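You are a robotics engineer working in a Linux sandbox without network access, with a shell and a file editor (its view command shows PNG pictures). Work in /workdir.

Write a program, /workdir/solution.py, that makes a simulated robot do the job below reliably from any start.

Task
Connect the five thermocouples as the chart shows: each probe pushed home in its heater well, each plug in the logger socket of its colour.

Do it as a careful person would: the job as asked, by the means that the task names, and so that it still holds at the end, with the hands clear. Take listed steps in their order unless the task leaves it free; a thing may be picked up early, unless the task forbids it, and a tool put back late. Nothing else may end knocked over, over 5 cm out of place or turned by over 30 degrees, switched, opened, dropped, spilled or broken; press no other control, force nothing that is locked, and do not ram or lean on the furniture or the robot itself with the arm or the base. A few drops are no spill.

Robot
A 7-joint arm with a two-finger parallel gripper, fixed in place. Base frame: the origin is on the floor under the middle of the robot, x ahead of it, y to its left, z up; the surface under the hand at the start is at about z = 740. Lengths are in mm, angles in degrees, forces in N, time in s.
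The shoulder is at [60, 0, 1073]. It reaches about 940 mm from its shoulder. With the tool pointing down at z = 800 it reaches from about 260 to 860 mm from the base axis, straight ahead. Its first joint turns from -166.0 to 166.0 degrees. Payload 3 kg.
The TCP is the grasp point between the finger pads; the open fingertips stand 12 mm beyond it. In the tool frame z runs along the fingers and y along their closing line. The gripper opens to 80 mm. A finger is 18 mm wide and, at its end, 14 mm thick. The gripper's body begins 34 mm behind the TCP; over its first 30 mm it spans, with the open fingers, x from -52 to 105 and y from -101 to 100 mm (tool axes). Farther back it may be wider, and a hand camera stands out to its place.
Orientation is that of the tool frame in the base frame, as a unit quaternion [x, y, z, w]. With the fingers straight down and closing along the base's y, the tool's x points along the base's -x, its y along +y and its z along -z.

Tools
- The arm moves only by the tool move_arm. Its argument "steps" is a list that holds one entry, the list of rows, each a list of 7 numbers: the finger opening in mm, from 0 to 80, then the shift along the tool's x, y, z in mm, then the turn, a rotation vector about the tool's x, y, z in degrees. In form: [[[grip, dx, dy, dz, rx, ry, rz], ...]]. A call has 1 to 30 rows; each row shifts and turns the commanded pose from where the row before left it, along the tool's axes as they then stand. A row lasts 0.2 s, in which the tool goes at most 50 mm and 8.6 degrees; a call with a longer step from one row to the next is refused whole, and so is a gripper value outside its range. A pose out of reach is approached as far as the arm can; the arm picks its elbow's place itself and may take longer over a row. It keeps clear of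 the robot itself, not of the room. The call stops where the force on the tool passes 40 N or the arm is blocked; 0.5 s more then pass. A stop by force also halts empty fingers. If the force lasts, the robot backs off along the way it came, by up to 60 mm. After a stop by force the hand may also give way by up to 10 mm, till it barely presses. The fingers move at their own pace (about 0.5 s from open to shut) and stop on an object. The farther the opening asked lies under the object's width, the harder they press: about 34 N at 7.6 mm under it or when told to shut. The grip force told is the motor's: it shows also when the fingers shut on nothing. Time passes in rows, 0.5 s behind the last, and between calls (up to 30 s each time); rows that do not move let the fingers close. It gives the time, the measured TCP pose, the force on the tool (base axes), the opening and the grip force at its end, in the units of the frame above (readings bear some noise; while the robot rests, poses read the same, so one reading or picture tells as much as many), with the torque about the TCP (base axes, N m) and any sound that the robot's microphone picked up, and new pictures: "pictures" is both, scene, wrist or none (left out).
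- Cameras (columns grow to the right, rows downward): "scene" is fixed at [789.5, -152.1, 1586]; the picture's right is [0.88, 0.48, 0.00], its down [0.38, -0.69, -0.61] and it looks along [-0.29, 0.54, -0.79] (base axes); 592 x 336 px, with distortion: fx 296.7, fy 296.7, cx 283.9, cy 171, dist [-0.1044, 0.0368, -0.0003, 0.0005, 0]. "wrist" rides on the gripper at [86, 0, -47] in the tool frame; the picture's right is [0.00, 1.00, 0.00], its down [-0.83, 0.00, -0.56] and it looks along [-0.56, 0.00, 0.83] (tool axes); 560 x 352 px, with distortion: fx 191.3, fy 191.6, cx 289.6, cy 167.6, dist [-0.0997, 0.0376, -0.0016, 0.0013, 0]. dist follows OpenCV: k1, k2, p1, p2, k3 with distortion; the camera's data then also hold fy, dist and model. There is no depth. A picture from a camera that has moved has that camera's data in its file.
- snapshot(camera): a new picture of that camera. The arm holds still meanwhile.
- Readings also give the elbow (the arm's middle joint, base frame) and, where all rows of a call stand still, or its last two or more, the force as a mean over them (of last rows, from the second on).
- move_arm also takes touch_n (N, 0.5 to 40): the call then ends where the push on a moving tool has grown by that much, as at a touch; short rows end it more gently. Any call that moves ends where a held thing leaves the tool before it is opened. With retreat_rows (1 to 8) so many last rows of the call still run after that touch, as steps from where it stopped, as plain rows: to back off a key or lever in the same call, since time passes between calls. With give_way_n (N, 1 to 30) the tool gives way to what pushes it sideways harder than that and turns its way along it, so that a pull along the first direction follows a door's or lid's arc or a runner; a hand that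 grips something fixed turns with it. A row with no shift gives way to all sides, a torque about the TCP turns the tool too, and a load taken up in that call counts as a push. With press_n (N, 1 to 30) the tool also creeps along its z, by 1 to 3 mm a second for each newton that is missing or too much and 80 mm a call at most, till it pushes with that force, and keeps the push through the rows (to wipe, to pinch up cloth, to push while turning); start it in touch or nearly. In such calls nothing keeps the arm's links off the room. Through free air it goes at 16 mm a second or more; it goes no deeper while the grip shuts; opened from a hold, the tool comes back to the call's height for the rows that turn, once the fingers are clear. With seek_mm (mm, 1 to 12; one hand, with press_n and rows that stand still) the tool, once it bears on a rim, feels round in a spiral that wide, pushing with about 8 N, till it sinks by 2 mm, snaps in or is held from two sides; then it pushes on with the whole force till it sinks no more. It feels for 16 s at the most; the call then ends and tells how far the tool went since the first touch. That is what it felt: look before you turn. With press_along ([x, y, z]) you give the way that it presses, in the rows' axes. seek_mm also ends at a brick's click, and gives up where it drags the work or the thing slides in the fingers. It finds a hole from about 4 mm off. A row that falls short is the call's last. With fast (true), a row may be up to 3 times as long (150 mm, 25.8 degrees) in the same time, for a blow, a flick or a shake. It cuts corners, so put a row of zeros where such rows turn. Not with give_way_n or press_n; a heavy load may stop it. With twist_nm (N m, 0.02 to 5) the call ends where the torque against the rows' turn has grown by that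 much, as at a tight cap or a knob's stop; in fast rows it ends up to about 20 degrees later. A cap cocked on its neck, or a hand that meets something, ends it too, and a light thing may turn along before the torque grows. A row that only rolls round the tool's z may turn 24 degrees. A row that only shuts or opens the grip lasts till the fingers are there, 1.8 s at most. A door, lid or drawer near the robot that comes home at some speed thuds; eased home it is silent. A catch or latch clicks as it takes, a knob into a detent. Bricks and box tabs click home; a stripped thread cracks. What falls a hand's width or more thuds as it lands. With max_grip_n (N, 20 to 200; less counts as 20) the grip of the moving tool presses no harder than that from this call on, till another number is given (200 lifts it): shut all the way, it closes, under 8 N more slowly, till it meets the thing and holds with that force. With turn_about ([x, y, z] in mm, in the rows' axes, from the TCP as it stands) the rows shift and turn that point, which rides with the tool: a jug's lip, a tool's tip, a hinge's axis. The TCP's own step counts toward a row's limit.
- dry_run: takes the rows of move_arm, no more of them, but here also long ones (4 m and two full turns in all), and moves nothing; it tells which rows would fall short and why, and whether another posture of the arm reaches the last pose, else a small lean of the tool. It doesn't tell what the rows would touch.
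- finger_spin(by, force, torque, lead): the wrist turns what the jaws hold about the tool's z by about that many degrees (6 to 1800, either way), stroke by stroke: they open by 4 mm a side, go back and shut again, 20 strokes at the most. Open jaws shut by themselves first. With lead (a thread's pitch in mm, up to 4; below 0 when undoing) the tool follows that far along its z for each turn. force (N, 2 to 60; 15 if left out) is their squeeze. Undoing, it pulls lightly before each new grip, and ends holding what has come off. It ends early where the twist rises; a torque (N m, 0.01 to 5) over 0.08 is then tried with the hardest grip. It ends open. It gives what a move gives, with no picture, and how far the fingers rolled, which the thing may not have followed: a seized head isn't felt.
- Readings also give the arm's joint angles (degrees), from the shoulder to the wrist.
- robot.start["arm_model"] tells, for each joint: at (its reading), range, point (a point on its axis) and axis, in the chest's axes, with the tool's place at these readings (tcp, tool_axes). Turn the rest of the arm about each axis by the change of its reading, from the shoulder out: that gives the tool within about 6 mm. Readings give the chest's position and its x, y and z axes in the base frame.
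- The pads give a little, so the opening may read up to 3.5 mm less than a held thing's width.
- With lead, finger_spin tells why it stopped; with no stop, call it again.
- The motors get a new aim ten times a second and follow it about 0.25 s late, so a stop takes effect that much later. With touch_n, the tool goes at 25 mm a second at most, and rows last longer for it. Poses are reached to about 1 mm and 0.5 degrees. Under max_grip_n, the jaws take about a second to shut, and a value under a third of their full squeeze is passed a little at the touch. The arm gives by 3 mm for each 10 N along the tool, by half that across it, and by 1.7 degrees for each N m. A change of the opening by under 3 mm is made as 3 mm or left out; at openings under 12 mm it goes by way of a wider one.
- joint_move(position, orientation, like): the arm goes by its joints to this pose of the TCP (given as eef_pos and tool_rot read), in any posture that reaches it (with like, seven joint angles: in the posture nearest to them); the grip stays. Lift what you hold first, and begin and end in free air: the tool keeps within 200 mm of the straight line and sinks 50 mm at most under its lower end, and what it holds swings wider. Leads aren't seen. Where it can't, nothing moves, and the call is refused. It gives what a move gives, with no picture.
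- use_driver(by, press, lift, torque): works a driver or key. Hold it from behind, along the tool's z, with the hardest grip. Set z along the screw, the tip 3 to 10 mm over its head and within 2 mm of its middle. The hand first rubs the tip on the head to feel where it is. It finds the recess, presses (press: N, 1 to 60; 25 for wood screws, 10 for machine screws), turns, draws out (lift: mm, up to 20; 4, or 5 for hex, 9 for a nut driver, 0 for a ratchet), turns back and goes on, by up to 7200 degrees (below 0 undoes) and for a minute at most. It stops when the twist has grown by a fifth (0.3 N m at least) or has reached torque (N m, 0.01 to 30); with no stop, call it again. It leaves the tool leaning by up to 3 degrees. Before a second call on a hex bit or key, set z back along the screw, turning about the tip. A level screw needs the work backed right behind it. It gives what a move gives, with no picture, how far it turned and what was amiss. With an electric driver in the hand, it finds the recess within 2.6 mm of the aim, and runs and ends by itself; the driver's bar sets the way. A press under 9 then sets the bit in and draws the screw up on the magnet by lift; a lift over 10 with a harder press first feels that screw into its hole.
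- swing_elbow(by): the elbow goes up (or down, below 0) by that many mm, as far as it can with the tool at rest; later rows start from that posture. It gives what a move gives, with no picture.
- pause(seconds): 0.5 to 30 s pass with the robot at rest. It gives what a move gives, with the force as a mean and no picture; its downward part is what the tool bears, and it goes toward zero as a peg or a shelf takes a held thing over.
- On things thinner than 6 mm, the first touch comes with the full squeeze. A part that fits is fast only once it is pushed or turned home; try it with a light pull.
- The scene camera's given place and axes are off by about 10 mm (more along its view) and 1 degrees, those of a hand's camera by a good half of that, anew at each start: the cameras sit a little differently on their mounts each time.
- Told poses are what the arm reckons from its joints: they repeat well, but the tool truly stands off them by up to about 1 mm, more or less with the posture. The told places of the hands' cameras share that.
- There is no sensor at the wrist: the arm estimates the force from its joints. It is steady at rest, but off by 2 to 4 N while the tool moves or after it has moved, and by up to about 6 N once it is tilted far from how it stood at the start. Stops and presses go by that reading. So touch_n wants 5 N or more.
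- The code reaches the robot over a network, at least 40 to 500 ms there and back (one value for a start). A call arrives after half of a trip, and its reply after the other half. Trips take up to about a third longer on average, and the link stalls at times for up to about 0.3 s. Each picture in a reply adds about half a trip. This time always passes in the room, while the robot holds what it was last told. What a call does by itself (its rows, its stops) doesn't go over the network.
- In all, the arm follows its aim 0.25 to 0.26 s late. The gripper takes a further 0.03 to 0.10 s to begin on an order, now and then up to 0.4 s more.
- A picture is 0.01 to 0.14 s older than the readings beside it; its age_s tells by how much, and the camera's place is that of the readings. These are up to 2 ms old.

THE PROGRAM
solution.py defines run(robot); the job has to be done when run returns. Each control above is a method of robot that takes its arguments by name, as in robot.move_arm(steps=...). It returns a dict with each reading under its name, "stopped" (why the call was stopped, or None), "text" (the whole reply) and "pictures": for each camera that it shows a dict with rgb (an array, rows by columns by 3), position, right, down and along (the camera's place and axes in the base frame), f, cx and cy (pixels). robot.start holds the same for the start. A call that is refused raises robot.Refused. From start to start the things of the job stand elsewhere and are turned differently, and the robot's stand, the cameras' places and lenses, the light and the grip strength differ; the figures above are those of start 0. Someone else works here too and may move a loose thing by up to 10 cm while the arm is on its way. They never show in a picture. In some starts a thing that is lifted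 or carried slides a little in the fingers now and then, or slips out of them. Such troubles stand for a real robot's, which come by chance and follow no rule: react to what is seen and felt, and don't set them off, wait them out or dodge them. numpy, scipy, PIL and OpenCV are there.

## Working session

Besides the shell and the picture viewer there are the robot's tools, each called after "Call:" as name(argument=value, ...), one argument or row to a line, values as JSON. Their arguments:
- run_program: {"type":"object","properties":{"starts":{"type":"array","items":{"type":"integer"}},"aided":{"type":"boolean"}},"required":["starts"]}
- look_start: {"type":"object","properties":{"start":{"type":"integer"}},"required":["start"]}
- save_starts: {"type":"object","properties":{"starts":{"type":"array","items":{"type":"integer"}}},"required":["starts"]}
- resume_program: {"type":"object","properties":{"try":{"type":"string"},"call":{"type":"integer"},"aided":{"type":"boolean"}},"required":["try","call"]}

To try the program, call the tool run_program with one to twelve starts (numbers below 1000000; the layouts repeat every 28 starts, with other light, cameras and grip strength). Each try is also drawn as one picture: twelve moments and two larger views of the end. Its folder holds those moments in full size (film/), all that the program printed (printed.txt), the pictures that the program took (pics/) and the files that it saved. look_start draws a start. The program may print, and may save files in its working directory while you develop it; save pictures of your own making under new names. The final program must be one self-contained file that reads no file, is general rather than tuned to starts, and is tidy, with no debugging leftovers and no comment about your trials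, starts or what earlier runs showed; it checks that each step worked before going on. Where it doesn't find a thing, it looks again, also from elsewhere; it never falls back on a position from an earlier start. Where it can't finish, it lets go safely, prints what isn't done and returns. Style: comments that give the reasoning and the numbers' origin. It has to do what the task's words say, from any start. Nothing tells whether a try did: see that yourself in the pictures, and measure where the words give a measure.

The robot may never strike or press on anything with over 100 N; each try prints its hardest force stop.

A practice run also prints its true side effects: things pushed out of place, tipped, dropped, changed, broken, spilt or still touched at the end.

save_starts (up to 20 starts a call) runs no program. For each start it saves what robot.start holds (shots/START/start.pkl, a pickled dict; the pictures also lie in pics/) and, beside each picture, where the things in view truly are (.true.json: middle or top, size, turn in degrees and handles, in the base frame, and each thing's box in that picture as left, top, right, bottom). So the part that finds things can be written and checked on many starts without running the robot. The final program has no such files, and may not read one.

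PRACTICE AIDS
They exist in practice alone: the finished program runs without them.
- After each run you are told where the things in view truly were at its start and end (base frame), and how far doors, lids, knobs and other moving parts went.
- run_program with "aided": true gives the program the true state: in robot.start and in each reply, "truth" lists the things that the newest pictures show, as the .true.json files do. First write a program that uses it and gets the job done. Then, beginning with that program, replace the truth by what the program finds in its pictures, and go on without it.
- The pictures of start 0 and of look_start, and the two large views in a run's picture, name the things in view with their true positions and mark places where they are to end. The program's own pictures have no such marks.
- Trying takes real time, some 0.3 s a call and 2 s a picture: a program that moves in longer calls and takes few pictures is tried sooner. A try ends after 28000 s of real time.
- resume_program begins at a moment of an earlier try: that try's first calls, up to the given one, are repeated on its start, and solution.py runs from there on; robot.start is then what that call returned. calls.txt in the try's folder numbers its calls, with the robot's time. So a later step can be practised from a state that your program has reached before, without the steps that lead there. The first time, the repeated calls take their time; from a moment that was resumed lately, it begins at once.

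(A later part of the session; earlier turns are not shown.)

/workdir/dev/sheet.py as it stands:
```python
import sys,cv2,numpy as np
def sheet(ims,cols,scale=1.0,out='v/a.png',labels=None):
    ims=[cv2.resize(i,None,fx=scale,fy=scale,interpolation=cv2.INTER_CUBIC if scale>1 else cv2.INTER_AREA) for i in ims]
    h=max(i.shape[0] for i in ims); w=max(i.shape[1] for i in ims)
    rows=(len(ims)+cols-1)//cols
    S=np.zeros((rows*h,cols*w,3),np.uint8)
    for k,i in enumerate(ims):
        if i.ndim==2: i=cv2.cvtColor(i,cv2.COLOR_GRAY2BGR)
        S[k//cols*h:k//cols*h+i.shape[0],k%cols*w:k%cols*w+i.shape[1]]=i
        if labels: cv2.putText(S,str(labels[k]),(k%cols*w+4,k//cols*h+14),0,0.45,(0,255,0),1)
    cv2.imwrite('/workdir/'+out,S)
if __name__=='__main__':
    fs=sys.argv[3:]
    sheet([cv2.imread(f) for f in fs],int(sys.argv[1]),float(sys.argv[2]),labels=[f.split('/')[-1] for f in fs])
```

```bash
cd /workdir; cat src/40_leads.py
```

```text
# ---------------------------------------------------------------- the leads

class Shape:
    """The coloured body of a plug or probe. Its frame lies in its middle,
    with x toward the metal nose (pins or tip) and the cable at the other end."""

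    def __init__(self, name, half, nose, outline):
        self.name, self.half, self.nose = name, np.array(half), nose
        self.corners = np.array(outline, float)


RELIEF, CABLE_RADIUS, CABLE_LENGTH = 8.0, 1.75, 400.0
# Sizes from hand-camera pictures; the edges are rounded by about a millimetre.
PLUG = Shape("plug", (17.0, 12.5, 6.5), 15.0,
             [np.multiply(signs, np.array([16.2, 11.7, 5.7]) + 0.8 * face)
              for signs in itertools.product((1, -1), repeat=3) for face in np.eye(3)])
PROBE = Shape("probe", (22.5, 7.0, 7.0), 36.0,
              [(end * x, r * np.cos(a), r * np.sin(a)) for end in (1, -1)
               for x, r in ((22.5, 6.2), (21.7, 7.0)) for a in np.radians(np.arange(0, 360, 15))])

# The top of a plug bears a + and the thermocouple type that goes with its
# colour: (white or dark ink, strokes), in mm with the pins pointing up.
PLUS = [[(-9, -8), (-1, -8)], [(-5, -12), (-5, -4)]]
LETTERS = {"black": (1, [[(-1, -1), (3, -1), (3, 8), (0, 10), (-4, 8)]]),
           "orange": (-1, [[(-4, 10), (-4, 0), (4, 10), (4, 0)]]),
           "yellow": (-1, [[(-4, -1), (-4, 10)], [(3, -1), (-2, 4), (4, 10)]]),
           "blue": (1, [[(-4, -1), (4, -1)], [(0, -1), (0, 10)]]),
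           "purple": (1, [[(4, -1), (-4, -1), (-4, 10), (4, 10)], [(-4, 4.5), (3, 4.5)]])}
FREE_ENOUGH = 200.0


class Part:
    """A plug or probe as seen. match is 1 where its outline fits perfectly;
    free is the length from its nose on that no other lead lies on."""

    def __init__(self, colour, shape, pose, match=0.0):
        self.colour, self.shape, self.pose, self.match = colour, shape, pose, match
        self.free = FREE_ENOUGH

    @property
    def tail(self):
        return self.pose.at(-self.shape.half[0] - RELIEF, 0, 0)

    def reversed(self):
        return Part(self.colour, self.shape, self.pose @ upright(np.zeros(3), 180), self.match)

    def box(self):
        return Box(self.pose, -self.shape.half - [RELIEF, 0, 0], self.shape.half)


class Sight:
    """One hand-camera view, sorted into how much each pixel looks like each
    lead (0 to 1; NaN where the view cannot tell)."""

    def __init__(self, view, bench):
        self.view = view
        rows, columns = view.rgb.shape[:2]
        pixels = np.dstack(np.meshgrid(np.arange(columns), np.arange(rows))).astype(float)
        flat = (pixels - view.centre) / view.focal
        for _ in range(6):
            flat += 0.8 * (pixels - view.distorted(flat)) / view.focal
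        eye, rays = view.pose.p, np.dstack([flat, np.ones((rows, columns))]) @ view.pose.R.T

        def shows(box, margin):
            return np.isfinite(box.depth(eye, rays, margin))

        on = {name: shows(box, 2.0) for name, box in fixtures(bench).items()}
        inner = view.opening / 2
        hand = shows(Box(view.tool, (-30, -104, -100), (20, 104, -34)), 1.0)
        for side in (1, -1):
            hand |= shows(Box(view.tool, (-10, side * inner, -9), (10, side * (inner + 14), 12)), 1.0)
            hand |= shows(Box(view.tool, (-10, side * (inner + 4), -34), (10, side * (inner + 27), -6)), 1.0)
        ground = bench.logger.to_local(
            eye + rays * ((eye[2] - TABLE_Z) / np.maximum(-rays[..., 2:], 1e-3)))
        near = (ground[..., 0] < 380) & (np.abs(ground[..., 1]) < 640)
        table = near & (ground[..., 0] > TABLE_EDGE) & ~hand & ~np.any(list(on.values()), 0)

        # The grey top gives the white balance and, smoothed, the local light.
        if table.mean() > 0.08:
            bench.grey = np.median(view.rgb[table], 0)
        rgb = view.rgb / bench.grey
        hue, chroma = hue_and_chroma(rgb)
        grey, strength = rgb.mean(-1), chroma / (rgb.max(-1) + 0.15)
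        bare = np.float32(table & (strength < 0.1) & (grey > 0.6))
        light = ((cv2.GaussianBlur(grey * bare, (0, 0), 14) + 1e-3)
                 / (cv2.GaussianBlur(bare, (0, 0), 14) + 1e-3))
        self.rgb = rgb
        # Black has a third of the top's brightness; shadows keep over three quarters.
        self.looks = {name: np.clip((strength - 0.07) / (SATURATIONS[name] - 0.07), 0, 1)
                      * np.clip((HUE_RANGES[name] - np.abs(wrap(hue - middle))) / 4 + 0.5, 0, 1)
                      for name, middle in HUES.items()}
        self.looks["black"] = (np.clip((0.82 - grey / light) / 0.38, 0, 1)
                               * np.clip((0.3 - strength) / 0.12, 0, 1))
        for name, image in self.looks.items():
            y = (2 - bench.socket_of[name]) * SOCKET_PITCH
            patch = Box(bench.logger, (0, y - 18, SOCKET_HEIGHT - 11), (0, y + 18, SOCKET_HEIGHT + 11))
            hidden = ~table if name == "black" else (on["chart"] & ~on["heater"]) | shows(patch, 1.5)
            image[hidden | hand] = np.nan
            self.looks[name] = np.float32(image)

    def sample(self, colour, pixels):
        rows, columns = self.rgb.shape[:2]
        inside = ((pixels >= 0) & (pixels <= [columns - 1, rows - 1])).all(-1)
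        return np.where(inside, self.view.sample(pixels, self.looks[colour]), np.nan)

    def outline(self, shape, pose):
        """Points on the body's outline (in its frame), their pixels and normals."""
        corners = self.view.pixels(pose.to_world(shape.corners))
        ring = cv2.convexHull(np.float32(corners), returnPoints=False).ravel()
        ring = np.r_[ring, ring[0]]
        sides = np.diff(corners[ring], axis=0)
        lengths = np.linalg.norm(sides, axis=1) + 1e-6
        around = np.r_[0, np.cumsum(lengths)]
        stations = (np.arange(64) + 0.5) / 64 * around[-1]
        points = np.stack([np.interp(stations, around, c) for c in shape.corners[ring].T], 1)
        side = np.searchsorted(around, stations) - 1
        normals = sides[side, ::-1] * [1, -1] / lengths[side, None]
        return points, self.view.pixels(pose.to_world(points)), normals

    def edges(self, part, reach):
        """Where the part's colour ends, within reach pixels of its outline:
        the outline's points, the edge pixels, the normals and the contrasts."""
        points, pixels, normals = self.outline(part.shape, part.pose)
        offsets = np.arange(-reach - 2.5, reach + 2.6, 0.5)
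        profile = self.sample(part.colour, pixels[:, None] + offsets[:, None] * normals[:, None])
        windows = np.lib.stride_tricks.sliding_window_view(profile, 11, axis=1)
        steps = (windows * np.repeat([0.25, 0, -0.25], [4, 3, 4])).sum(-1)
        best = np.nan_to_num(steps - 0.03 * np.abs(offsets[5:-5]), nan=-9).argmax(1)
        each = np.arange(len(best))
        falls = np.clip(-np.diff(windows[each, best], axis=1), 0, None) ** 2 + 1e-6
        shift = offsets[5 + best] + falls @ np.arange(-2.25, 2.5, 0.5) / falls.sum(1)
        known = np.isfinite(steps[:, steps.shape[1] // 2])
        return (points[known], (pixels + shift[:, None] * normals)[known], normals[known],
                np.clip(steps[each, best][known], 0, 1))


def fit_part(sights, guess, slack, reaches):
    """Moves a part till its outline lies on the edges seen. slack is how far
    the guess may be off along and about its own axes."""
    slack = np.array(slack, float)
    part, v = Part(guess.colour, guess.shape, guess.pose), np.zeros(6)

    def moved(v):
        return guess.pose @ Pose(v[:3], turn(v[3:]))

    for reach in reaches:
        found = [(sight.view, *sight.edges(part, reach)) for sight in sights]

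        def misfit(v):
            pose = moved(v)
            return np.concatenate([((view.pixels(pose.to_world(points)) - edge) * normals).sum(1)
                                   for view, points, edge, normals, _ in found])

        contrast = np.concatenate([f[-1] for f in found])
        for _ in range(3):
            errors = misfit(v)
            slopes = np.stack([(misfit(v + 0.01 * d) - errors) / 0.01 for d in np.eye(6)], 1)
            weights = contrast ** 2 / (1 + (errors / (0.25 * reach + 0.2)) ** 2)
            v = v - np.linalg.solve(slopes.T * weights @ slopes + np.diag(slack ** -2),
                                    slopes.T @ (weights * errors) + v / slack ** 2)
        part.pose = moved(v)
    contrast = np.concatenate([sight.edges(part, 0.5)[-1] for sight in sights])
    # An outline that is mostly hidden proves little.
    part.match = float(contrast.sum() / max(len(contrast), 32 * min(len(sights), 3)))
    return part


class Scene:
    """The leads as several views taken together show them."""

    def __init__(self, sights, bench):
        self.sights, self.bench = sights, bench

    def looks(self, colour, points, unknown=0.0, beside=None):
        """How much the points look like a lead in all views that show them
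        (beside a box, if one is given). One view tells no depth, so above the
        table it takes two."""
        values = np.array([s.sample(colour, s.view.pixels(points)) for s in self.sights])
        if beside is not None:
            eyes = [s.view.pose.p for s in self.sights]
            values[np.isfinite([beside.depth(eye, points - eye, 2.0) for eye in eyes])] = np.nan
        count = np.isfinite(values).sum(0)
        mean = np.nansum(np.sqrt(np.abs(values)), 0) / np.maximum(count, 1)
        return np.where(count > (points[..., 2] > TABLE_Z + 9), mean ** 2, unknown)

    def spots(self, colour, shape, height):
        """Poses of the most likely bodies lying level at this height."""
        step, logger = 2.0, self.bench.logger
        plane = grid(logger.at(0, 0, height), logger.x, logger.y,
                     span(TABLE_EDGE - 20, 330, step), span(-620, 620, step))
        seen = np.float32(self.looks(colour, plane))
        x, y = np.meshgrid(*[step * np.arange(-16, 17)] * 2)
        yaws, scores = np.arange(0, 180, 10), []
        for yaw in yaws:
            c, s, _ = level(yaw)
            beyond = np.maximum(abs(c * x + s * y) - shape.half[0], abs(c * y - s * x) - shape.half[1])
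            # The middle of a plug is left out, as its letter is printed there.
            rim, around = (beyond < -0.5) & (beyond > -7.5), (beyond > 3) & (beyond < 7)
            scores.append(cv2.filter2D(seen, -1, np.float32(rim / rim.sum() - around / around.sum())))
        scores = np.array(scores)
        for _ in range(8):
            k, row, column = np.unravel_index(scores.argmax(), scores.shape)
            if scores[k, row, column] < 0.3:
                return
            yield upright(plane[row, column], azimuth_of(logger.x) + yaws[k])
            alike = np.abs(wrap(2 * (yaws - yaws[k]))) < 90
            scores[alike[:, None, None] & (np.linalg.norm(plane - plane[row, column], axis=-1) < 18)] = 0

    def fit(self, colour, shape, pose):
        slack = (9, 9, 6, 2 if shape is PLUG else 0.01, 12 if pose.p[2] > TABLE_Z + 15 else 2, 20)
        part = fit_part(self.sights, Part(colour, shape, pose), slack, (4, 3, 2, 1.5))
        # Shading biases the height by up to 2.5 mm; what is that near the table lies on it.
        flat = upright(part.pose.p * [1, 1, 0] + UP * (TABLE_Z + shape.half[2]), azimuth_of(part.pose.x))
        if abs(part.pose.p[2] - flat.p[2]) < 3 and angle_between(part.pose.z, UP) < 4:
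            part = fit_part(self.sights, Part(colour, shape, flat), (3, 3, 0.01, 0.01, 0.01, 3), (2, 1.5))
        return part

    def find(self, colour, shape):
        """The part on the table, else on top of the equipment, else None."""
        other = PROBE if shape is PLUG else PLUG
        for floor in (0.0, LOGGER_SIZE[2], WELL_HEIGHT, 20.0, 41.0):
            spots = list(self.spots(colour, shape, floor + shape.half[2]))
            fits = [self.fit(colour, shape, pose) for pose in spots]
            if shape is PLUG:
                read = [(self.imprint(way), way) for part in fits if part.match > 0.35
                        for way in (part, part.reversed())]
                read = [(score + way.match, way) for score, way in read if score > MIN_IMPRINT]
                if read:
                    return max(read, key=lambda pair: pair[0])[1]
                on_edge = Pose(UP * (shape.half[1] - shape.half[2]), turn([90, 0, 0]))
                fits += [self.fit(colour, shape, pose @ on_edge) for pose in spots]
            for part in sorted(fits, key=lambda part: -part.match):
                if (part.match > MIN_MATCH and part.pose.p[2] > TABLE_Z + 2
                        and part.match > self.fit(colour, other, part.pose).match):
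                    return max((part, part.reversed()), key=self.tail_evidence)
        return None

    def imprint(self, plug, play=1.5):
        """How well a plug's upper face shows its print, in the two best views."""
        ink, letter = LETTERS[plug.colour]
        template = ink * lettering(PLUS + letter, (55, 39), 2, 4)
        face = grid(plug.pose.at(0, 0, PLUG.half[2]), -plug.pose.y, -plug.pose.x,
                    span(-9.5 - play, 9.5 + play, 0.5), span(-13.5 - play, 13.5 + play, 0.5))
        return float(np.mean(sorted(best_match(s.view.at(face).mean(-1), template)[0]
                                    for s in self.sights)[-2:]))

    def tail_evidence(self, part):
        """The body is the same both ways; the black strain relief and the
        cable behind it mark its back end."""
        relief = part.tail + part.pose.x * np.array([[2.0], [4.0]])
        return self.looks("black", relief, 0.4).mean() + 3 * self.follow(part, 60)[1].mean()

    def follow(self, part, length):
        """Traces the cable from a part in 5 mm steps, keeping the 150 best
        smooth curves. Returns the best one and how well each point is seen."""
        step, lowest = 5.0, TABLE_Z + CABLE_RADIUS
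        bends = np.radians([(a, b) for a in (-30, -16, -7, 0, 7, 16, 30) for b in (-22, -8, 0, 8, 22)])
        paths, ways = part.tail[None, None], -part.pose.x[None]
        seen, totals = np.ones((1, 1)), np.zeros(1)
        for _ in range(int(length / step)):
            left = np.cross(UP + 1e-3, ways)
            left /= np.linalg.norm(left, axis=1, keepdims=True)
            turned = (ways[:, None] + bends[:, :1] * left[:, None]
                      + bends[:, 1:] * np.cross(ways, left)[:, None]).reshape(-1, 3)
            parent = np.repeat(np.arange(len(ways)), len(bends))
            ends = paths[parent, -1]
            turned[:, 2] = np.maximum(turned[:, 2], (lowest - ends[:, 2]) / step)
            turned /= np.linalg.norm(turned, axis=1, keepdims=True)
            ends = ends + step * turned
            looks = self.looks(part.colour, ends, 0.12)
            gain = (np.sqrt(looks) - 2.0 * (1 - (turned * ways[parent]).sum(1))
                    - 0.012 * np.minimum(ends[:, 2] - lowest, 6))
            order = np.argsort(-(totals[parent] + gain))
            cells = np.round(np.c_[ends / 1.5, turned * 4][order]) @ (41.0 ** np.arange(6))
            keep = order[np.sort(np.unique(cells, return_index=True)[1])[:150]]
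            paths = np.concatenate([paths[parent[keep]], ends[keep, None]], 1)
            seen = np.c_[seen[parent[keep]], looks[keep]]
            ways, totals = turned[keep], totals[parent[keep]] + gain[keep]
        return paths[0], seen[0]

    def cable(self, part):
        """The cable from a part, up to where 40 mm of it are not seen."""
        points, seen = self.follow(part, CABLE_LENGTH - 30)
        good = np.flatnonzero(seen > 0.2)
        gaps = np.flatnonzero(np.diff(good) > 8)
        last = good[gaps[0] if len(gaps) else -1]
        return points[:last + 1], seen[:last + 1]

    def free_length(self, part):
        """The length from the nose to the first lead that lies on top: at a
        crossing the upper colour is the one seen."""
        half, nose = part.shape.half, part.shape.nose
        xs = span(half[0] + nose, -half[0] - RELIEF, 1.0)
        ridge = part.pose.p + xs[:, None] * part.pose.x + UP * np.where(abs(xs) < half[0], half[2] + 2, 4)[:, None]
        cable, _ = self.follow(part, FREE_ENOUGH - len(xs))
        stations = span(0, len(cable) - 1, 0.2)
        line = np.r_[ridge, np.stack([np.interp(stations, np.arange(len(cable)), c) for c in cable.T], 1) + UP]
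        others = {name: self.looks(name, line) for name in COLOURS if name != part.colour}
        if "black" in others:
            others["black"][:len(xs) + 3] = 0      # print, relief and shadows are dark, too
        above = np.flatnonzero(np.max(list(others.values()), 0) > self.looks(part.colour, line) + 0.3)
        return float(above[0]) if len(above) else FREE_ENOUGH
```

```bash
cd /workdir; cat src/50_plan.py
```

```text
# ---------------------------------------------------------------- planning

HOVER = 55.0          # the last look is taken from this far above a grasp
PROBE_LEAN = 45.0
TOW_HEIGHT = 8.0      # fingers that draw a cable pass over other cables


class Grasp:
    def __init__(self, pose, opening):
        self.pose, self.opening = pose, opening

    def raised(self, by):
        return self.pose.shifted(UP * by), winding(self.pose)


def as_held(part, tool):
    """A part with its pose in the tool frame, once the closing pads have
    centred it and squared it up."""
    lying = tool.inverse() @ part.pose
    along = unit(lying.x * [1, 0, 1])
    across = np.array([0, 1.0 if part.shape is PROBE else np.sign(lying.y[1]), 0])
    return Part(part.colour, part.shape,
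                Pose(lying.p * [1, 0, 1], np.stack([along, across, np.cross(along, across)], 1)))


def fingertips_at(point, axes, height):
    """The tool pose whose lowest fingertip edge is at this height over point."""
    drop = FINGER_TIP * abs(axes[2, 2]) + FINGER_HALF_WIDTH * abs(axes[2, 0])
    ahead = axes[:, 2] * [1, 1, 0] * FINGER_TIP / 2
    return Pose(point * [1, 1, 0] - ahead + UP * (height + drop), axes)


def underside(part):
    """Height of what a part lies on, not counting a cable or two under it."""
    height = part.pose.p[2] - part.shape.half[2]
    for floor in TABLE_Z + np.array([0.0, LOGGER_SIZE[2], WELL_HEIGHT]):
        if abs(height - floor) < 8:
            return floor
    return max(height, TABLE_Z)


def working_grasps(part):
    """Grasps from which a part can go straight into its seat, best first.

    A plug is taken across its width with the camera behind it. A probe has to
    be tipped upright, and the hand fits neither flat on the table nor flat
    over the logger: so it leans half of the way when it takes the probe, and
    the other half at the well. The camera is then on the tip's side."""
    azimuth, floor = azimuth_of(part.pose.x), underside(part)
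    if part.shape is PLUG:
        # At 5 mm up the fingers pass over cables that lie beside the plug.
        for lean, gap, opening in itertools.product((0, 20), (1.5, 5.0), (39, 33)):
            yield Grasp(fingertips_at(part.pose.at(-1, 0, 0), tool_axes(azimuth, lean), floor + gap), opening)
    else:
        for skew, opening in itertools.product((0, 8, -8), (28, 22)):
            axes = tool_axes(azimuth + skew + 180, PROBE_LEAN, azimuth + skew)
            yield Grasp(fingertips_at(part.pose.p, axes, floor + 0.8), opening + abs(skew) / 4)


def moving_grasps(part):
    """Grasps that are good enough to put a part somewhere else."""
    outward = azimuth_of(part.pose.p - SHOULDER)
    for gap, skew, lean, back in itertools.product((1.0, 4.0), (0, 15, -15, 30, -30), (0, 25), (0, 180)):
        heading = azimuth_of(part.pose.x) + skew + back
        toward = heading if abs(wrap(heading - outward)) < 90 else heading + 180
        yield Grasp(fingertips_at(part.pose.p, tool_axes(heading, lean, toward), underside(part) + gap),
                    2 * part.shape.half[1] + 10 + abs(skew) / 2.2)


def towed(chain, pulls):
    """Where a chain of points ends up when its first point is drawn by each
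    of the pulls: every link trails after the one before it."""
    links = np.linalg.norm(np.diff(chain, axis=0), axis=1)
    points, history = np.repeat(chain[None], len(pulls), 0), []
    for _ in range(40):
        points[:, 0] += pulls / 40
        for k, length in enumerate(links):
            behind = points[:, k + 1] - points[:, k]
            stretch = np.maximum(np.linalg.norm(behind, axis=1, keepdims=True) / length, 1)
            points[:, k + 1] = points[:, k] + behind / stretch
        history.append(points[:, -1].copy())
    return points, np.stack(history, 1)


class Room:
    """What the hand has to keep clear of, and the plans that follow from it."""

    def __init__(self, bench):
        self.bench = bench
        self.fixed = list(fixtures(bench).values())
        self.loose, self.seated = {}, {}       # Parts by (colour, shape)

    def seat(self, colour, shape):
        """The part as it sits when it is home."""
        if shape is PLUG:
            logger, middle = self.bench.logger, SOCKET_HOLES[self.bench.socket_of[colour]].mean(0)
            pose = Pose(logger.to_world(middle) - logger.x * shape.half[0], logger.R)
        else:
            heater, well = self.bench.heater, WELLS[self.bench.well_of[colour]]
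            pose = Pose(heater.to_world(well) + UP * shape.half[0], heater.R @ turn([0, 90, 0]))
        return Part(colour, shape, pose)

    def solids(self, but=None):
        parts = {**self.loose, **self.seated}
        return self.fixed + [part.box() for key, part in parts.items()
                             if but is None or key != (but.colour, but.shape)]

    def fits(self, pose, opening, solids, margin=6.0, finger_margin=1.0, load=()):
        body = pose.to_world(HAND_POINTS)
        fingers = pose.to_world(np.concatenate([finger_points(opening), np.reshape(load, (-1, 3))]))
        return body[:, 2].min() > TABLE_Z + 5 and all(
            box.distance(pose.p) > 300 or (box.distance(fingers).min() > finger_margin
                                           and box.distance(body).min() > margin) for box in solids)

    def allows(self, grasp, solids, spare=0.0):
        return (in_reach(grasp.pose) and winding(grasp.pose) is not None
                and self.fits(grasp.pose, grasp.opening, solids, 6 + spare, 1 + spare / 2))

    def uncluttered(self, grasp, scene, colour, half_width, body=None):
        """True if the fingers would catch nothing besides what they go for."""
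        pose = grasp.pose
        tips = pose.to_world([[-FINGER_HALF_WIDTH, 0, FINGER_TIP], [FINGER_HALF_WIDTH, 0, FINGER_TIP]])
        lowest = tips[:, 2].min()
        middle = tips[tips[:, 2] < lowest + 4].mean(0)
        along = unit(np.cross(pose.y, UP))
        ys = span(-grasp.opening / 2 - 14, grasp.opening / 2 + 14, 1.5)
        floor = grid(middle * [1, 1, 0] + UP * max(lowest - 3, TABLE_Z + CABLE_RADIUS),
                     pose.y, along, ys, span(-11, 11, 1.5))
        others = [name for name in COLOURS if name != colour]
        checks = [(name, floor[:, abs(ys) < half_width - 2.5] + UP * 13) for name in others if name != "black"]
        if not 3.9 < lowest - TABLE_Z < 9:
            # A part's own shadow and side reach some 4 mm beyond it.
            checks += [(name, floor[:, abs(ys) > half_width + (4.5 if name in (colour, "black") else 0)])
                       for name in COLOURS]
        return all((scene.looks(name, points, beside=body if name == colour else None) > 0.33).sum() < 4
                   for name, points in checks if points.size)

    def clutter(self, scene, colours):
        """The points of the table that leads of these colours lie on."""
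        logger = self.bench.logger
        top = grid(logger.at(0, 0, CABLE_RADIUS), logger.x, logger.y,
                   span(TABLE_EDGE, 260, 2.5), span(-560, 560, 2.5))
        return np.r_[top[np.any([scene.looks(name, top) > 0.33 for name in colours], 0)], [SHOULDER]]

    def grasps(self, choices, part, scene):
        solids = self.solids(part)
        return (grasp for grasp in choices(part) if self.allows(grasp, solids)
                and self.uncluttered(grasp, scene, part.colour, part.shape.half[1], part.box()))

    def handy(self, part, solids):
        """True if a part left here can be taken even if it settles a bit off."""
        place = self.bench.logger.to_local(part.pose.p)
        nose = self.bench.logger.to_local(part.pose.at(part.shape.half[0] + part.shape.nose, 0, 0))
        return place[0] > TABLE_EDGE + 55 and nose[0] > TABLE_EDGE and all(
            self.allows(next(working_grasps(Part(part.colour, part.shape, part.pose @ upright(np.zeros(3), yaw)))),
                        solids, 10) for yaw in (0, 12, -12))

    def resting_places(self, part, scene):
        """Free places to lay a part where it is handy, the nearest first."""
        logger, solids = self.bench.logger, self.solids(part)
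        key = (part.colour, PROBE if part.shape is PLUG else PLUG)
        anchor = (self.seated.get(key) or self.loose.get(key) or part).tail
        clutter = cKDTree(self.clutter(scene, set(COLOURS) - {part.colour}))
        places = grid(logger.at(0, 0, part.shape.half[2]), logger.x, logger.y,
                      span(-120, 160, 20), span(-440, 440, 20)).reshape(-1, 3)
        choices = []
        for change in span(-180, 165, 15):
            way = level(azimuth_of(part.pose.x) + change)
            reach = np.linalg.norm(places - 60 * way - anchor, axis=1)
            gap = np.min([clutter.query(places + k * way)[0] for k in (-15, 0, 15)]
                         + [box.distance(places + k * way) for box in solids for k in (-25, 0, 40)], 0)
            # In mm of carrying: a degree of turning counts 1, a mm too near other things 10.
            carried = np.linalg.norm(places - part.pose.p, axis=1)
            cost = carried + abs(change) + 10 * np.maximum(38 - gap, 0)
            choices += [(cost[i], i, change)
                        for i in np.flatnonzero((gap > 16) & (reach < CABLE_LENGTH - 90) & (carried > 35))]
        for _, i, change in sorted(choices):
            laid = Part(part.colour, part.shape, upright(places[i], azimuth_of(part.pose.x) + change))
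            if self.handy(laid, solids):
                yield laid, change

    def pinches(self, colour, cable, seen, scene):
        """(index, grasp) for points of a traced cable, from its start on."""
        solids = self.solids()
        for i in range(3, len(cable) - 2, 2):
            point, along = cable[i], cable[i + 2] - cable[i - 2]
            if seen[i - 1:i + 2].min() < 0.25 or self.bench.logger.to_local(point)[0] < TABLE_EDGE + 8:
                continue
            for skew, back in itertools.product((0, 25, -25), (180, 0)):
                axes = tool_axes(azimuth_of(along) + back + skew)
                grasp = Grasp(fingertips_at(point, axes, max(TABLE_Z, point[2] - 9)), 15 + abs(skew) / 3)
                if self.allows(grasp, solids) and self.uncluttered(grasp, scene, colour, 2 + abs(skew) / 5):
                    yield i, grasp
                    break

    def tows(self, part, scene):
        """(grasp, pull) that draw a part by its cable, the most promising first."""
        cable, seen = scene.cable(part)
        solids, logger = self.solids(part), self.bench.logger
        pulls = np.array([length * level(azimuth_of(logger.x) + way)
                          for length in span(40, 260, 20) for way in span(15, 360, 15)])
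        busy, width = self.clutter(scene, COLOURS), part.shape.half[1]
        plans = []
        for i, grasp in list(self.pinches(part.colour, cable, seen, scene))[:16:2]:
            chain = np.r_[cable[i::-1], [part.pose.p]] * [1, 1, 0] + UP * (TABLE_Z + part.shape.half[2])
            clutter = cKDTree(busy[(cKDTree(chain).query(busy)[0] > 12) & (part.box().distance(busy) > 16)])
            ends, tracks = towed(chain, pulls)
            # In mm of pulling: what scrapes along the equipment, runs over other
            # leads or ends near them; a far pinch makes the outcome less sure.
            steps = np.linalg.norm(np.diff(tracks, axis=1, prepend=tracks[:, :1]), axis=-1)
            scrape = np.maximum(width + 3 - np.min([box.distance(tracks) for box in self.fixed], 0), 0)
            crossing = clutter.query(tracks)[0] < width
            cost = (np.linalg.norm(pulls, axis=1) + 2 * i + (steps * (0.4 * scrape + 1.5 * crossing)).sum(1)
                    + 8 * np.maximum(36 - clutter.query(ends[:, -1])[0], 0))
            for k in np.flatnonzero((steps.sum(1) > 45) & (logger.to_local(ends[:, -1])[:, 0] > TABLE_EDGE + 70)):
                # Needing a second tow is as bad as 250 mm more.
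                plans += [(cost[k] + 250 * (not final), final, grasp, pulls[k], ends[k]) for final in (True, False)]
        for _, final, grasp, pull, chain in sorted(plans, key=lambda plan: plan[0]):
            laid = Part(part.colour, part.shape, upright(chain[-1], azimuth_of(chain[-1] - chain[-2])))
            if final == self.handy(laid, solids) and all(
                    self.allows(Grasp(grasp.pose.shifted(UP * TOW_HEIGHT + t * pull), 4), solids)
                    for t in span(0, 1, 0.125)):
                yield grasp, pull, laid

    def route(self, start, goal, opening, held=None, via=()):
        """A path between two (pose, heading): up, across and down, as low as
        clears everything. The hand turns upright, so that the ends of its
        body cannot dip under a cable."""
        (first, facing), (last, heading) = start, goal
        solids = self.solids(held)
        load = () if held is None else held.pose.to_world(
            np.r_[held.shape.corners, [[held.shape.half[0] + held.shape.nose, 0, 0]]])
        places = np.array([first.p, *via, last.p]) * [1, 1, 0]
        covered = np.cumsum(np.r_[0, np.linalg.norm(np.diff(places, axis=0), axis=1) + 1e-3])
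        headings = facing + (heading - facing) * covered / covered[-1]
        lowest = max(first.p[2], last.p[2])
        for height in span(lowest, max(lowest, TABLE_Z + 340), 15):
            stops = places + UP * height
            if held is not None:
                # Rising at a slant keeps the cable slack.
                stops[0] += min(0.7 * (height - first.p[2]), covered[1] / 2) * unit(places[1] - places[0])
            path = [upright_stop(p, h) for p, h in zip(stops, headings)]
            if abs(heading - facing) < 25:
                path[0], path[-1] = (Pose(stops[0], first.R), facing), (Pose(stops[-1], last.R), heading)
            path.append(goal)
            if all(self.fits(p, opening, solids, *((14, 14) if p.p[2] > height - 1 else (4, 1)), load)
                   for p, _ in along_path(start, path, 20, 10)):
                return path
        raise Trouble("there is no free way for the hand")

    def delivery(self, start, held):
        """The path that brings a lifted part to just before its seat."""
        logger, seat = self.bench.logger, self.seat(held.colour, held.shape)
        before = (seat.pose @ held.pose.inverse()).shifted(-seat.pose.x * (held.shape.nose + 20))
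        via = ()
        if held.shape is PLUG:
            # Round the logger's corner, so that the cable stays on the table.
            u, v, _ = logger.to_local(start[0].p)
            via = [logger.at(min(u, -70), np.clip(v, -190, 190), 0)]
        else:
            before = before.shifted(-logger.x * 50)
        return self.route(start, (before, winding(before)), 2 * held.shape.half[1], held, via)
```

```bash
cd /workdir; cat src/60_job.py; cat dev/build.sh dev/dbg.py dev/off.py
```

```text
# ---------------------------------------------------------------- the job

MAX_TRIES = 7
SNAG_FORCE = 14.0          # well over the 6 N by which the reading drifts
# Where to try a nose: (in the plane between the pads, across it). A hole
# takes it from about 1.2 mm off.
TOUCHES = ([(0, 0), (2, 0), (-2, 0), (4, 0), (-4, 0), (6, 0), (-6, 0)]
           + list(itertools.product((1, -1), (1.7, -1.7))) + [(8, 0), (-8, 0), (10, 0), (-10, 0)])


class Job:
    def __init__(self, arm):
        self.arm = arm
        self.bench = Bench(arm)
        self.room = Room(self.bench)
        self.held = None       # the Part in the fingers, posed in the tool frame
        self.taken = None      # the Grasp that picked it up
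        self.tries = dict.fromkeys(itertools.product(COLOURS, (PLUG, PROBE)), 0)

    # -- getting about

    def go(self, *path, **options):
        stopped = self.arm.move(*path, **options)
        if stopped:
            raise Trouble("the hand was " + str(stopped))

    def route(self, goal):
        return self.room.route(self.arm.here, goal, max(self.arm.opening, self.arm.grip), self.held)

    def arrive(self, path, **options):
        """Follows a path, takes a picture and checks that the hand got there."""
        self.go(*path, settle=2, pictures=PICTURES, **options)
        miss = path[-1][0].inverse() @ self.arm.pose
        if np.linalg.norm(miss.p) > 8 or np.linalg.norm(turn_vector(miss.R)) > 4:
            raise Trouble("the arm fell short")

    # -- looking

    def sight(self):
        return Sight(self.arm.view(), self.bench)

    def views(self, eyes):
        """The scene from these camera places, of which the first is high up."""
        arm, sights = self.arm, []
        arm.grip = 80.0
        for eye in eyes:
            pose = camera_pose(eye, azimuth_of(self.bench.logger.x))
            outward = unit((pose.p - SHOULDER) * [1, 1, 0])
            distance = (pose.p - SHOULDER) @ outward
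            stop = upright_stop(pose.p + outward * max(330 - distance, 0), winding(pose))
            self.go(*self.route(stop), settle=2, pictures="wrist")
            if not sights and max(abs(arm.joints[[2, 4]])) > 35:
                arm.repose(*stop)
                arm.look()
            sights.append(self.sight())
        return Scene(sights, self.bench)

    def survey(self, centre):
        """Three views of a place, none from straight above it, where the
        ceiling light glares on the plugs. Notes the loose parts they show."""
        logger = self.bench.logger
        side = np.sign(logger.to_local(centre)[1] + 1e-6)
        scene = self.views([centre * [1, 1, 0] + logger.R @ [-back, side * out, TABLE_Z + height]
                            for back, out, height in ((190, 0, 310), (90, 70, 250), (110, -50, 250))])
        for key in itertools.product(COLOURS, (PLUG, PROBE)):
            if key not in self.room.seated:
                part, known = scene.find(*key), self.room.loose.get(key)
                if part is not None and np.linalg.norm(part.pose.p - centre) < 330:
                    part.free = scene.free_length(part)
                    self.room.loose[key] = part
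                elif known is not None and np.linalg.norm(known.pose.p - centre) < 200:
                    del self.room.loose[key]
        return scene

    def locate(self, colour, shape):
        """Looks where the part was last seen, then all round the logger."""
        key, logger = (colour, shape), self.bench.logger
        places = [logger.at(u, v, 0) for u, v in ((0, 0), (60, 280), (60, -280), (150, 440), (150, -440))]
        for _ in range(8):
            known = self.room.loose.get(key)
            if known is None and not places:
                break
            centre = known.pose.p if known else places.pop(0)
            scene = self.survey(centre)
            part = self.room.loose.get(key)
            if part is not None and np.linalg.norm(part.pose.p - centre) < 130:
                return part, scene
        raise Trouble("it is nowhere to be seen")

    # -- taking and leaving

    def can_reach(self, grasp, part=None):
        """Whether the arm really gets to a grasp, and with the part to its seat."""
        try:
            path = self.route(grasp.raised(HOVER)) + [grasp.pose]
            if part is not None:
                held = as_held(part, grasp.pose)
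                path += [grasp.raised(HOVER), *self.room.delivery(grasp.raised(HOVER), held),
                         self.room.seat(part.colour, part.shape).pose @ held.pose.inverse()]
        except Trouble:
            return False
        return self.arm.can_follow(*path)

    def hover(self, grasp):
        arm, pose = self.arm, grasp.pose
        path = self.route(grasp.raised(HOVER))
        # Fingers that point away from the robot bend the wrist back to its
        # limit, unless the forearm is rolled over first.
        away = wrap(azimuth_of(pose.z) - azimuth_of(pose.p - SHOULDER))
        if angle_between(pose.z, -UP) > 40 and abs(away) < 45 and np.linalg.norm(pose.p - SHOULDER) < 830:
            high, heading = grasp.raised(TABLE_Z + 230 - pose.p[2])
            if arm.repose(high, heading, 135 if heading < azimuth_of(pose.p - SHOULDER) else -135):
                path = [grasp.raised(HOVER)]
        arm.grip = grasp.opening
        self.arrive(path)

    def lower(self, pose, feel=False):
        """Down to a grasp, the last of the way gently. To feel for the table
        it aims 5 mm lower: the arm gives 3 mm before it senses 10 N."""
        stopped = self.arm.move(pose.shifted(UP * 16), step=15)
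        if not stopped:
            stopped = self.arm.move(pose.shifted(-UP * 5 * feel), step=2.5, touch_n=9)
        if self.arm.pose.p[2] > pose.p[2] + 4.5:
            raise Trouble("the fingers did not get all the way down")
        if stopped:
            self.arm.move(self.arm.pose.shifted(UP * 0.6))

    def take(self, part, grasp):
        """Picks a part up and lifts it."""
        arm = self.arm
        self.hover(grasp)
        # It may have been moved since the survey, so it is measured afresh.
        now = fit_part([self.sight()], part, (6, 6, 0.3, 0.01, 0.3, 10), (9, 6, 3, 2))
        shift = now.pose.p - part.pose.p
        skew = wrap(azimuth_of(now.pose.x) - azimuth_of(part.pose.x))
        debug("hover", round(now.match, 2), shift.round(1), round(skew, 1))
        if now.match < 0.4 or np.linalg.norm(shift) > 5 or abs(skew) > 8:
            raise Trouble("it is no longer where it was seen")
        self.lower(Pose(grasp.pose.p + shift * [1, 1, 0], turn(UP * skew) @ grasp.pose.R))
        arm.set_grip(0)
        self.check_grip(part.shape)
        self.held, self.taken = as_held(now, arm.pose), Grasp(arm.pose, grasp.opening)
        self.go(arm.pose.shifted(UP * HOVER), step=12, settle=2, pictures=PICTURES)
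        self.check_grip(part.shape)
        debug("held", truly(arm, self.held, True))

    def check_grip(self, shape):
        # The pads give by up to 3.5 mm.
        if not -4 < self.arm.opening - 2 * shape.half[1] < 1.5:
            raise Trouble(f"the fingers are {self.arm.opening:.1f} mm apart")

    def put_down(self, grasp):
        self.go(*self.route(grasp.raised(30)), step=20)
        self.lower(grasp.pose)
        self.let_go(grasp.opening)

    def let_go(self, opening):
        self.held = None
        self.arm.set_grip(opening)
        self.arm.move(self.arm.pose.shifted(-self.arm.pose.z * HOVER), step=12, settle=2, pictures=PICTURES)

    def recover(self):
        """Empties the hand, if possible where it took its load, and raises it."""
        arm = self.arm
        if self.held is not None and arm.opening > 1:
            try:
                return self.put_down(Grasp(self.taken.pose.shifted(UP), self.taken.opening))
            except Trouble as trouble:
                print("while laying it back:", trouble)
        self.let_go(min(arm.opening + 12, 80) if arm.grip == 0 else arm.grip)

    # -- making a part handy

    def shift(self, part, scene):
        """Lays a part down where it is handy; False if it cannot be taken."""
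        grasps = [grasp for grasp in itertools.islice(self.room.grasps(moving_grasps, part, scene), 4)
                  if self.can_reach(grasp)]
        solids = self.room.solids(part)
        for laid, change in itertools.islice(self.room.resting_places(part, scene), 25 if grasps else 0):
            for grasp in grasps:
                # The part squares up to the fingers, so their skew counts as turned already.
                skew = wrap(2 * (winding(grasp.pose) - azimuth_of(part.pose.x))) / 2
                spin = turn(UP * (change - skew))
                offset = grasp.pose.p - part.pose.p * [1, 1, 0] - UP * (underside(part) - TABLE_Z - 1)
                put = Grasp(Pose(laid.pose.p * [1, 1, 0] + spin @ offset, spin @ grasp.pose.R), grasp.opening)
                if self.room.allows(put, solids) and abs(winding(put.pose) - winding(grasp.pose)) < 185:
                    debug("shift", self.bench.logger.to_local(laid.pose.p).round(), change)
                    self.take(part, grasp)
                    self.room.loose[part.colour, part.shape] = laid
                    self.put_down(put)
                    return True
        return False

    def tow(self, part, scene):
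        """Draws a part out by its cable; False if that cannot be done."""
        for grasp, pull, laid in itertools.islice(self.room.tows(part, scene), 6):
            if self.can_reach(grasp):
                debug("tow", self.bench.logger.to_local(grasp.pose.p).round(), (pull @ self.bench.logger.R).round())
                self.hover(grasp)
                self.lower(grasp.pose, feel=True)
                self.arm.set_grip(0)
                if not 0.5 < self.arm.opening < 5:
                    raise Trouble("the fingers missed the cable")
                start = self.arm.pose.shifted(UP * TOW_HEIGHT)
                self.room.loose[part.colour, part.shape] = laid
                self.arm.move(start, start.shifted(pull), step=5, touch_n=12)
                self.let_go(grasp.opening)
                return True
        return False

    # -- seating

    def depth(self, seat):
        """How far the held part still is from home."""
        return float((seat.pose.p - (self.arm.pose @ self.held.pose).p) @ seat.pose.x)

    def enter(self, seat, home):
        """Gets the nose into its hole; returns how far off the aim that was.

        A part pivots easily between the pads, so its nose may be off in the
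        plane between them, and rubbing it about would only pivot it more.
        It is set down lightly at one place after another instead."""
        arm, way, nose = self.arm, seat.pose.x, seat.shape.nose
        for swung, sideways in TOUCHES:
            offset = swung * np.cross(home.y, way) + sideways * home.y
            arm.move(home.shifted(offset - way * (nose + 5)), step=5, touch_n=9)
            arm.move(home.shifted(offset - way * (nose + 3)), home.shifted(offset - way * 0.4 * nose),
                     step=1.5, touch_n=8)
            self.check_grip(seat.shape)
            debug("entered", swung, sideways, round(nose - self.depth(seat), 1), (arm.force @ seat.pose.R).round(1))
            if self.depth(seat) < 0.7 * nose:
                return offset
            self.go(arm.pose.shifted(-way * 4))
        raise Trouble("its hole was not found")

    def insert(self, seat):
        arm, way, nose = self.arm, seat.pose.x, seat.shape.nose
        self.arrive(self.room.delivery(arm.here, self.held), step=20, touch_n=SNAG_FORCE)
        debug("held", truly(arm, self.held, True))
        home = seat.pose @ self.held.pose.inverse()
        before = home.shifted(-way * (nose + 14))
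        self.go(before, step=10, touch_n=SNAG_FORCE, pictures=PICTURES)
        arm.heard = ""
        try:
            # On the way in the hand comes back over the hole, which sets the part straight.
            beyond = home.shifted(0.3 * self.enter(seat, home) + way * 14)
            # Push fits take up to 25 N, and the reading may be 6 N off.
            for force in (22, 35):
                arm.move(beyond, step=1.4, touch_n=force, pictures=PICTURES)
                debug("pushed", round(self.depth(seat), 1), (arm.force @ seat.pose.R).round(1), arm.heard)
                if "snap" in arm.heard:
                    return self.let_go(2 * seat.shape.half[1] + 9)
            raise Trouble("it did not snap home")
        except Trouble:
            arm.move(before, step=4)
            raise

    def next_part(self, shape):
        """The part to see to next, or None. One under another lead would drag
        that along, so it waits. Else the plugs nearest the logger go first,
        and the probes in reverse, as the last cable laid lies on top."""
        def awkwardness(key):
            part, seated = self.room.loose.get(key), list(self.room.seated)
            if part is None:
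                return FREE_ENOUGH + 20 * self.tries[key]
            turn_order = (abs(self.bench.logger.to_local(part.pose.p)[1]) / 6 if shape is PLUG
                          else -12 * seated.index((key[0], PLUG)))
            return FREE_ENOUGH - part.free + turn_order + 20 * max(self.tries[key] - 1, 0)

        return min(((colour, shape) for colour in COLOURS
                    if (colour, shape) not in self.room.seated and self.tries[colour, shape] < MAX_TRIES
                    and (shape is PLUG or (colour, PLUG) in self.room.seated)), key=awkwardness, default=None)

    def advance(self, part, scene):
        """One step with a part: seats it, or else makes it handy."""
        key = (part.colour, part.shape)
        debug("==", part.colour, part.shape.name, self.bench.logger.to_local(part.pose.p).round(), round(wrap(azimuth_of(part.pose.x) - azimuth_of(self.bench.logger.x))), round(part.match, 2), "free", part.free, truly(self.arm, part))
        # A cable across a plug's front would ride along on it.
        ready = part.shape is PROBE or (part.free > 45 and scene.imprint(part) > MIN_IMPRINT)
        for grasp in itertools.islice(self.room.grasps(working_grasps, part, scene), 4 * ready):
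            if self.can_reach(grasp, part):
                seat = self.room.seat(*key)
                self.take(part, grasp)
                self.insert(seat)
                self.room.seated[key] = seat
                del self.room.loose[key]
                return
        if not (part.shape is PROBE and self.shift(part, scene) or self.tow(part, scene)):
            raise Trouble("there is no way to take it")

    def seat_all(self, shape):
        put_off = set()
        while (key := self.next_part(shape)) is not None:
            try:
                part, scene = self.locate(*key)
                if key not in put_off and self.next_part(shape) != key and part.free < FREE_ENOUGH:
                    put_off.add(key)
                    continue
                self.advance(part, scene)
            except Trouble as trouble:
                print(f"{key[0]} {shape.name}: {trouble}")
                self.recover()
            self.tries[key] += 1
            put_off.clear()

    def run(self):
        logger = self.bench.logger
        for side in (-1, 1):
            self.survey(logger.at(60, side * 280, 0))
        # All plugs first: a connected lead hangs across the sockets beside its own.
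        for shape in (PLUG, PROBE):
            self.seat_all(shape)
        self.views([logger.at(*eye) for eye in ((-130, 0, 310), (-110, 60, 210), (-110, -60, 210), (20, -60, 260), (20, 60, 260))])
        self.views([logger.at(-150, 0, 330)])
        print("seated", len(self.room.seated))


def run(robot):
    Job(Arm(robot)).run()
#!/bin/sh
cd /workdir && cat src/*.py $@ dev/dbg.py > solution.py && python3 -m py_compile solution.py && rm -rf __pycache__


# ---- development wrapper: records every call
import pickle as _pk, time as _tm, traceback as _tb
class _Rec:
    def __init__(s, robot):
        s._r = robot; s.start = robot.start; s.Refused = robot.Refused; s.log = [('start', {}, robot.start)]; s.t0 = _tm.time()
    def __getattr__(s, name):
        f = getattr(s._r, name)
        def call(**kw):
            t = _tm.time(); rep = f(**kw); s.log.append((name, kw, rep)); n = len(s.log) - 1
            o = {k: v for k, v in kw.items() if k != 'steps' and v != 'none'}
            if name == 'dry_run': s.lines.append('%d dry %s' % (n, rep['text'][:150]))
            elif 'eef_pos' in rep:
                s.lines.append('%d %s n=%d %s t=%.1f real=%.0f p=%s F=%s w=%.1f q=%s %s %s' % (n, name, len(kw.get('steps', [[]])[0]), o, rep['clock'], _tm.time() - s.t0, rep['eef_pos'], rep['wrist_force'], rep['gripper_width'], [int(q) for q in rep['joint angles']], rep.get('heard') or '', (rep['stopped'] or '')[:70]))
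            return rep
        return call
    lines = []
_print = print
def print(*a):
    _Rec.lines.append('>> ' + ' '.join(str(x) for x in a))
debug = print
PICTURES = "both"
def truly(arm, part, held=False):
    """offset of the true part from this one, in its axes"""
    T = [t for t in (arm.reply.get('truth') or []) if part.shape.name in t['name']]
    if not T: return ''
    if held: part = Part(part.colour, part.shape, arm.pose @ part.pose)
    mid = part.pose.at((part.shape.nose - RELIEF) / 2, 0, 0)
    t = min(T, key=lambda t: np.linalg.norm(t['centre'] - mid))
    return 'T%s y%s t%s' % (((t['centre'] - mid) @ part.pose.R).round().astype(int), t.get('yaw'), t.get('tilt'))
_run = run
def run(robot):
    rec = _Rec(robot)
    try:
        _run(rec)
    except Exception:
        _Rec.lines.append(_tb.format_exc()); _print('CRASH', _tb.format_exc()[-300:])
    finally:
        for _, _, rep in rec.log:
            for p in (rep.get('pictures') or {}).values():
                if 'rgb' in p: p['png'] = cv2.imencode('.png', p.pop('rgb'))[1]
        _pk.dump(rec.log, open('log.pkl', 'wb'))
        open('trace.txt', 'w').write('\n'.join(_Rec.lines) + '\n')
        _print((['']+[l for l in _Rec.lines if l.startswith('>>')])[-1][:200], 'real %.0f' % (_tm.time() - rec.t0))
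import sys,pickle,glob,json,time
sys.path.insert(0,'/workdir/dev')
from sheet import sheet
for _f in sorted(glob.glob('/workdir/src/*.py')): exec(compile(open(_f).read(),_f,'exec'))
def load(run,start='*'):
    L=pickle.load(open(glob.glob(f'/workdir/runs/{int(run):03d}_start{start}/log.pkl')[0],'rb'))
    for _,_,rep in L:
        for p in (rep.get('pictures') or {}).values():
            if 'png' in p: p['rgb']=cv2.imdecode(p['png'],1)
    return L
def wview(rep,mount=None):
    return View(rep['pictures']['wrist'],mount,Pose(rep['eef_pos'],Rotation.from_quat(rep['tool_rot']).as_matrix()),rep['gripper_width'])
def bgr(a): return np.uint8(np.clip(a,0,255))[...,::-1].copy()
class Replay:
    """Feeds logged replies back, to rebuild Arm and Bench offline."""
    class Refused(Exception): pass
    def __init__(s,L): s.L=L; s.start=L[0][2]; s.i=0
    def __getattr__(s,name):
        def call(**kw):
            s.i+=1; assert s.L[s.i][0]==name,(s.i,name,s.L[s.i][0]); return s.L[s.i][2]
        return call
def bench_of(run,start):
    import os,types
    f=f'/workdir/dev/cache/b{run}_{start}.pkl'; L=load(run,start)
    if not os.path.exists(f):
        arm=Arm(Replay(L)); b=Bench(arm)
        pickle.dump({k:(v.p,v.R) if isinstance(v,Pose) else v for k,v in dict(logger=b.logger,heater=b.heater,chart=b.chart,socket_of=b.socket_of,well_of=b.well_of,mount=arm.mount).items()},open(f,'wb'))
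    d=pickle.load(open(f,'rb'))
    return L,types.SimpleNamespace(**{k:Pose(*v) if isinstance(v,tuple) else v for k,v in d.items()})
BGR=dict(black=(0,255,0),yellow=(0,255,255),orange=(0,128,255),blue=(255,128,0),purple=(255,0,200))
def paint(s):
    im=np.zeros(s.rgb.shape)
    for c,e in s.looks.items(): im+=np.nan_to_num(e)[...,None]*BGR[c]
    im+=np.isnan(s.looks['black'])[...,None]*40+np.isnan(s.looks['blue'])[...,None]*40
    return np.uint8(np.clip(im,0,255))
def draw(s,parts=(),cables=(),k=2):
    im=cv2.resize(bgr(s.view.rgb),None,fx=k,fy=k,interpolation=cv2.INTER_CUBIC)
    P=lambda q:np.int32(np.round(((np.clip(q,-999,1999)+.5)*k-.5)*8))
    for p in parts:
        if p is None: continue
        cv2.polylines(im,[P(s.outline(p.shape,p.pose)[1])],True,(0,255,0),1,cv2.LINE_AA,3)
        cv2.polylines(im,[P(s.view.pixels(p.pose.to_world([[p.shape.half[0],0,0],[p.shape.half[0]+p.shape.nose,0,0]])))],False,(0,0,255),1,cv2.LINE_AA,3)
    for c in cables:
        for q in P(s.view.pixels(c)): cv2.circle(im,tuple(map(int,q)),8,(255,255,255),-1,cv2.LINE_AA,3)
    return im
def debug(*a): pass
def truly(*a): return ''
PICTURES='wrist'
def pose_of(r): return Pose(r['eef_pos'],Rotation.from_quat(r['tool_rot']).as_matrix())
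def state(run,start,call,n=3):
    """bench, scene, room and arm stop as they were at the survey that ended with this call"""
    import re
    L,b=bench_of(run,start)
    idx=[i for i in range(call+1) if (L[i][2].get('pictures') or {}).get('wrist') and not (i+1<=call and L[i+1][0]=='joint_move')][-n:]
    sc=Scene([Sight(wview(L[i][2],b.mount),b) for i in idx],b); room=Room(b); k=None; c=0
    for l in open(glob.glob(f'/workdir/runs/{int(run):03d}_start{start}/trace.txt')[0]):
        if l[0].isdigit(): c=int(l.split()[0])
        if c>call: break
        if l.startswith('>> =='): w=l.split(); k=(w[2],PLUG if w[3]=='plug' else PROBE)
        if l.startswith('>> pushed') and 'snap' in l: room.seated[k]=room.seat(*k)
    for key in itertools.product(COLOURS,(PLUG,PROBE)):
        if key not in room.seated:
            p=sc.find(*key)
            if p: room.loose[key]=p
    P=pose_of(L[call][2])
    return L,b,sc,room,(P,winding(P)),room.loose.get(k)
```

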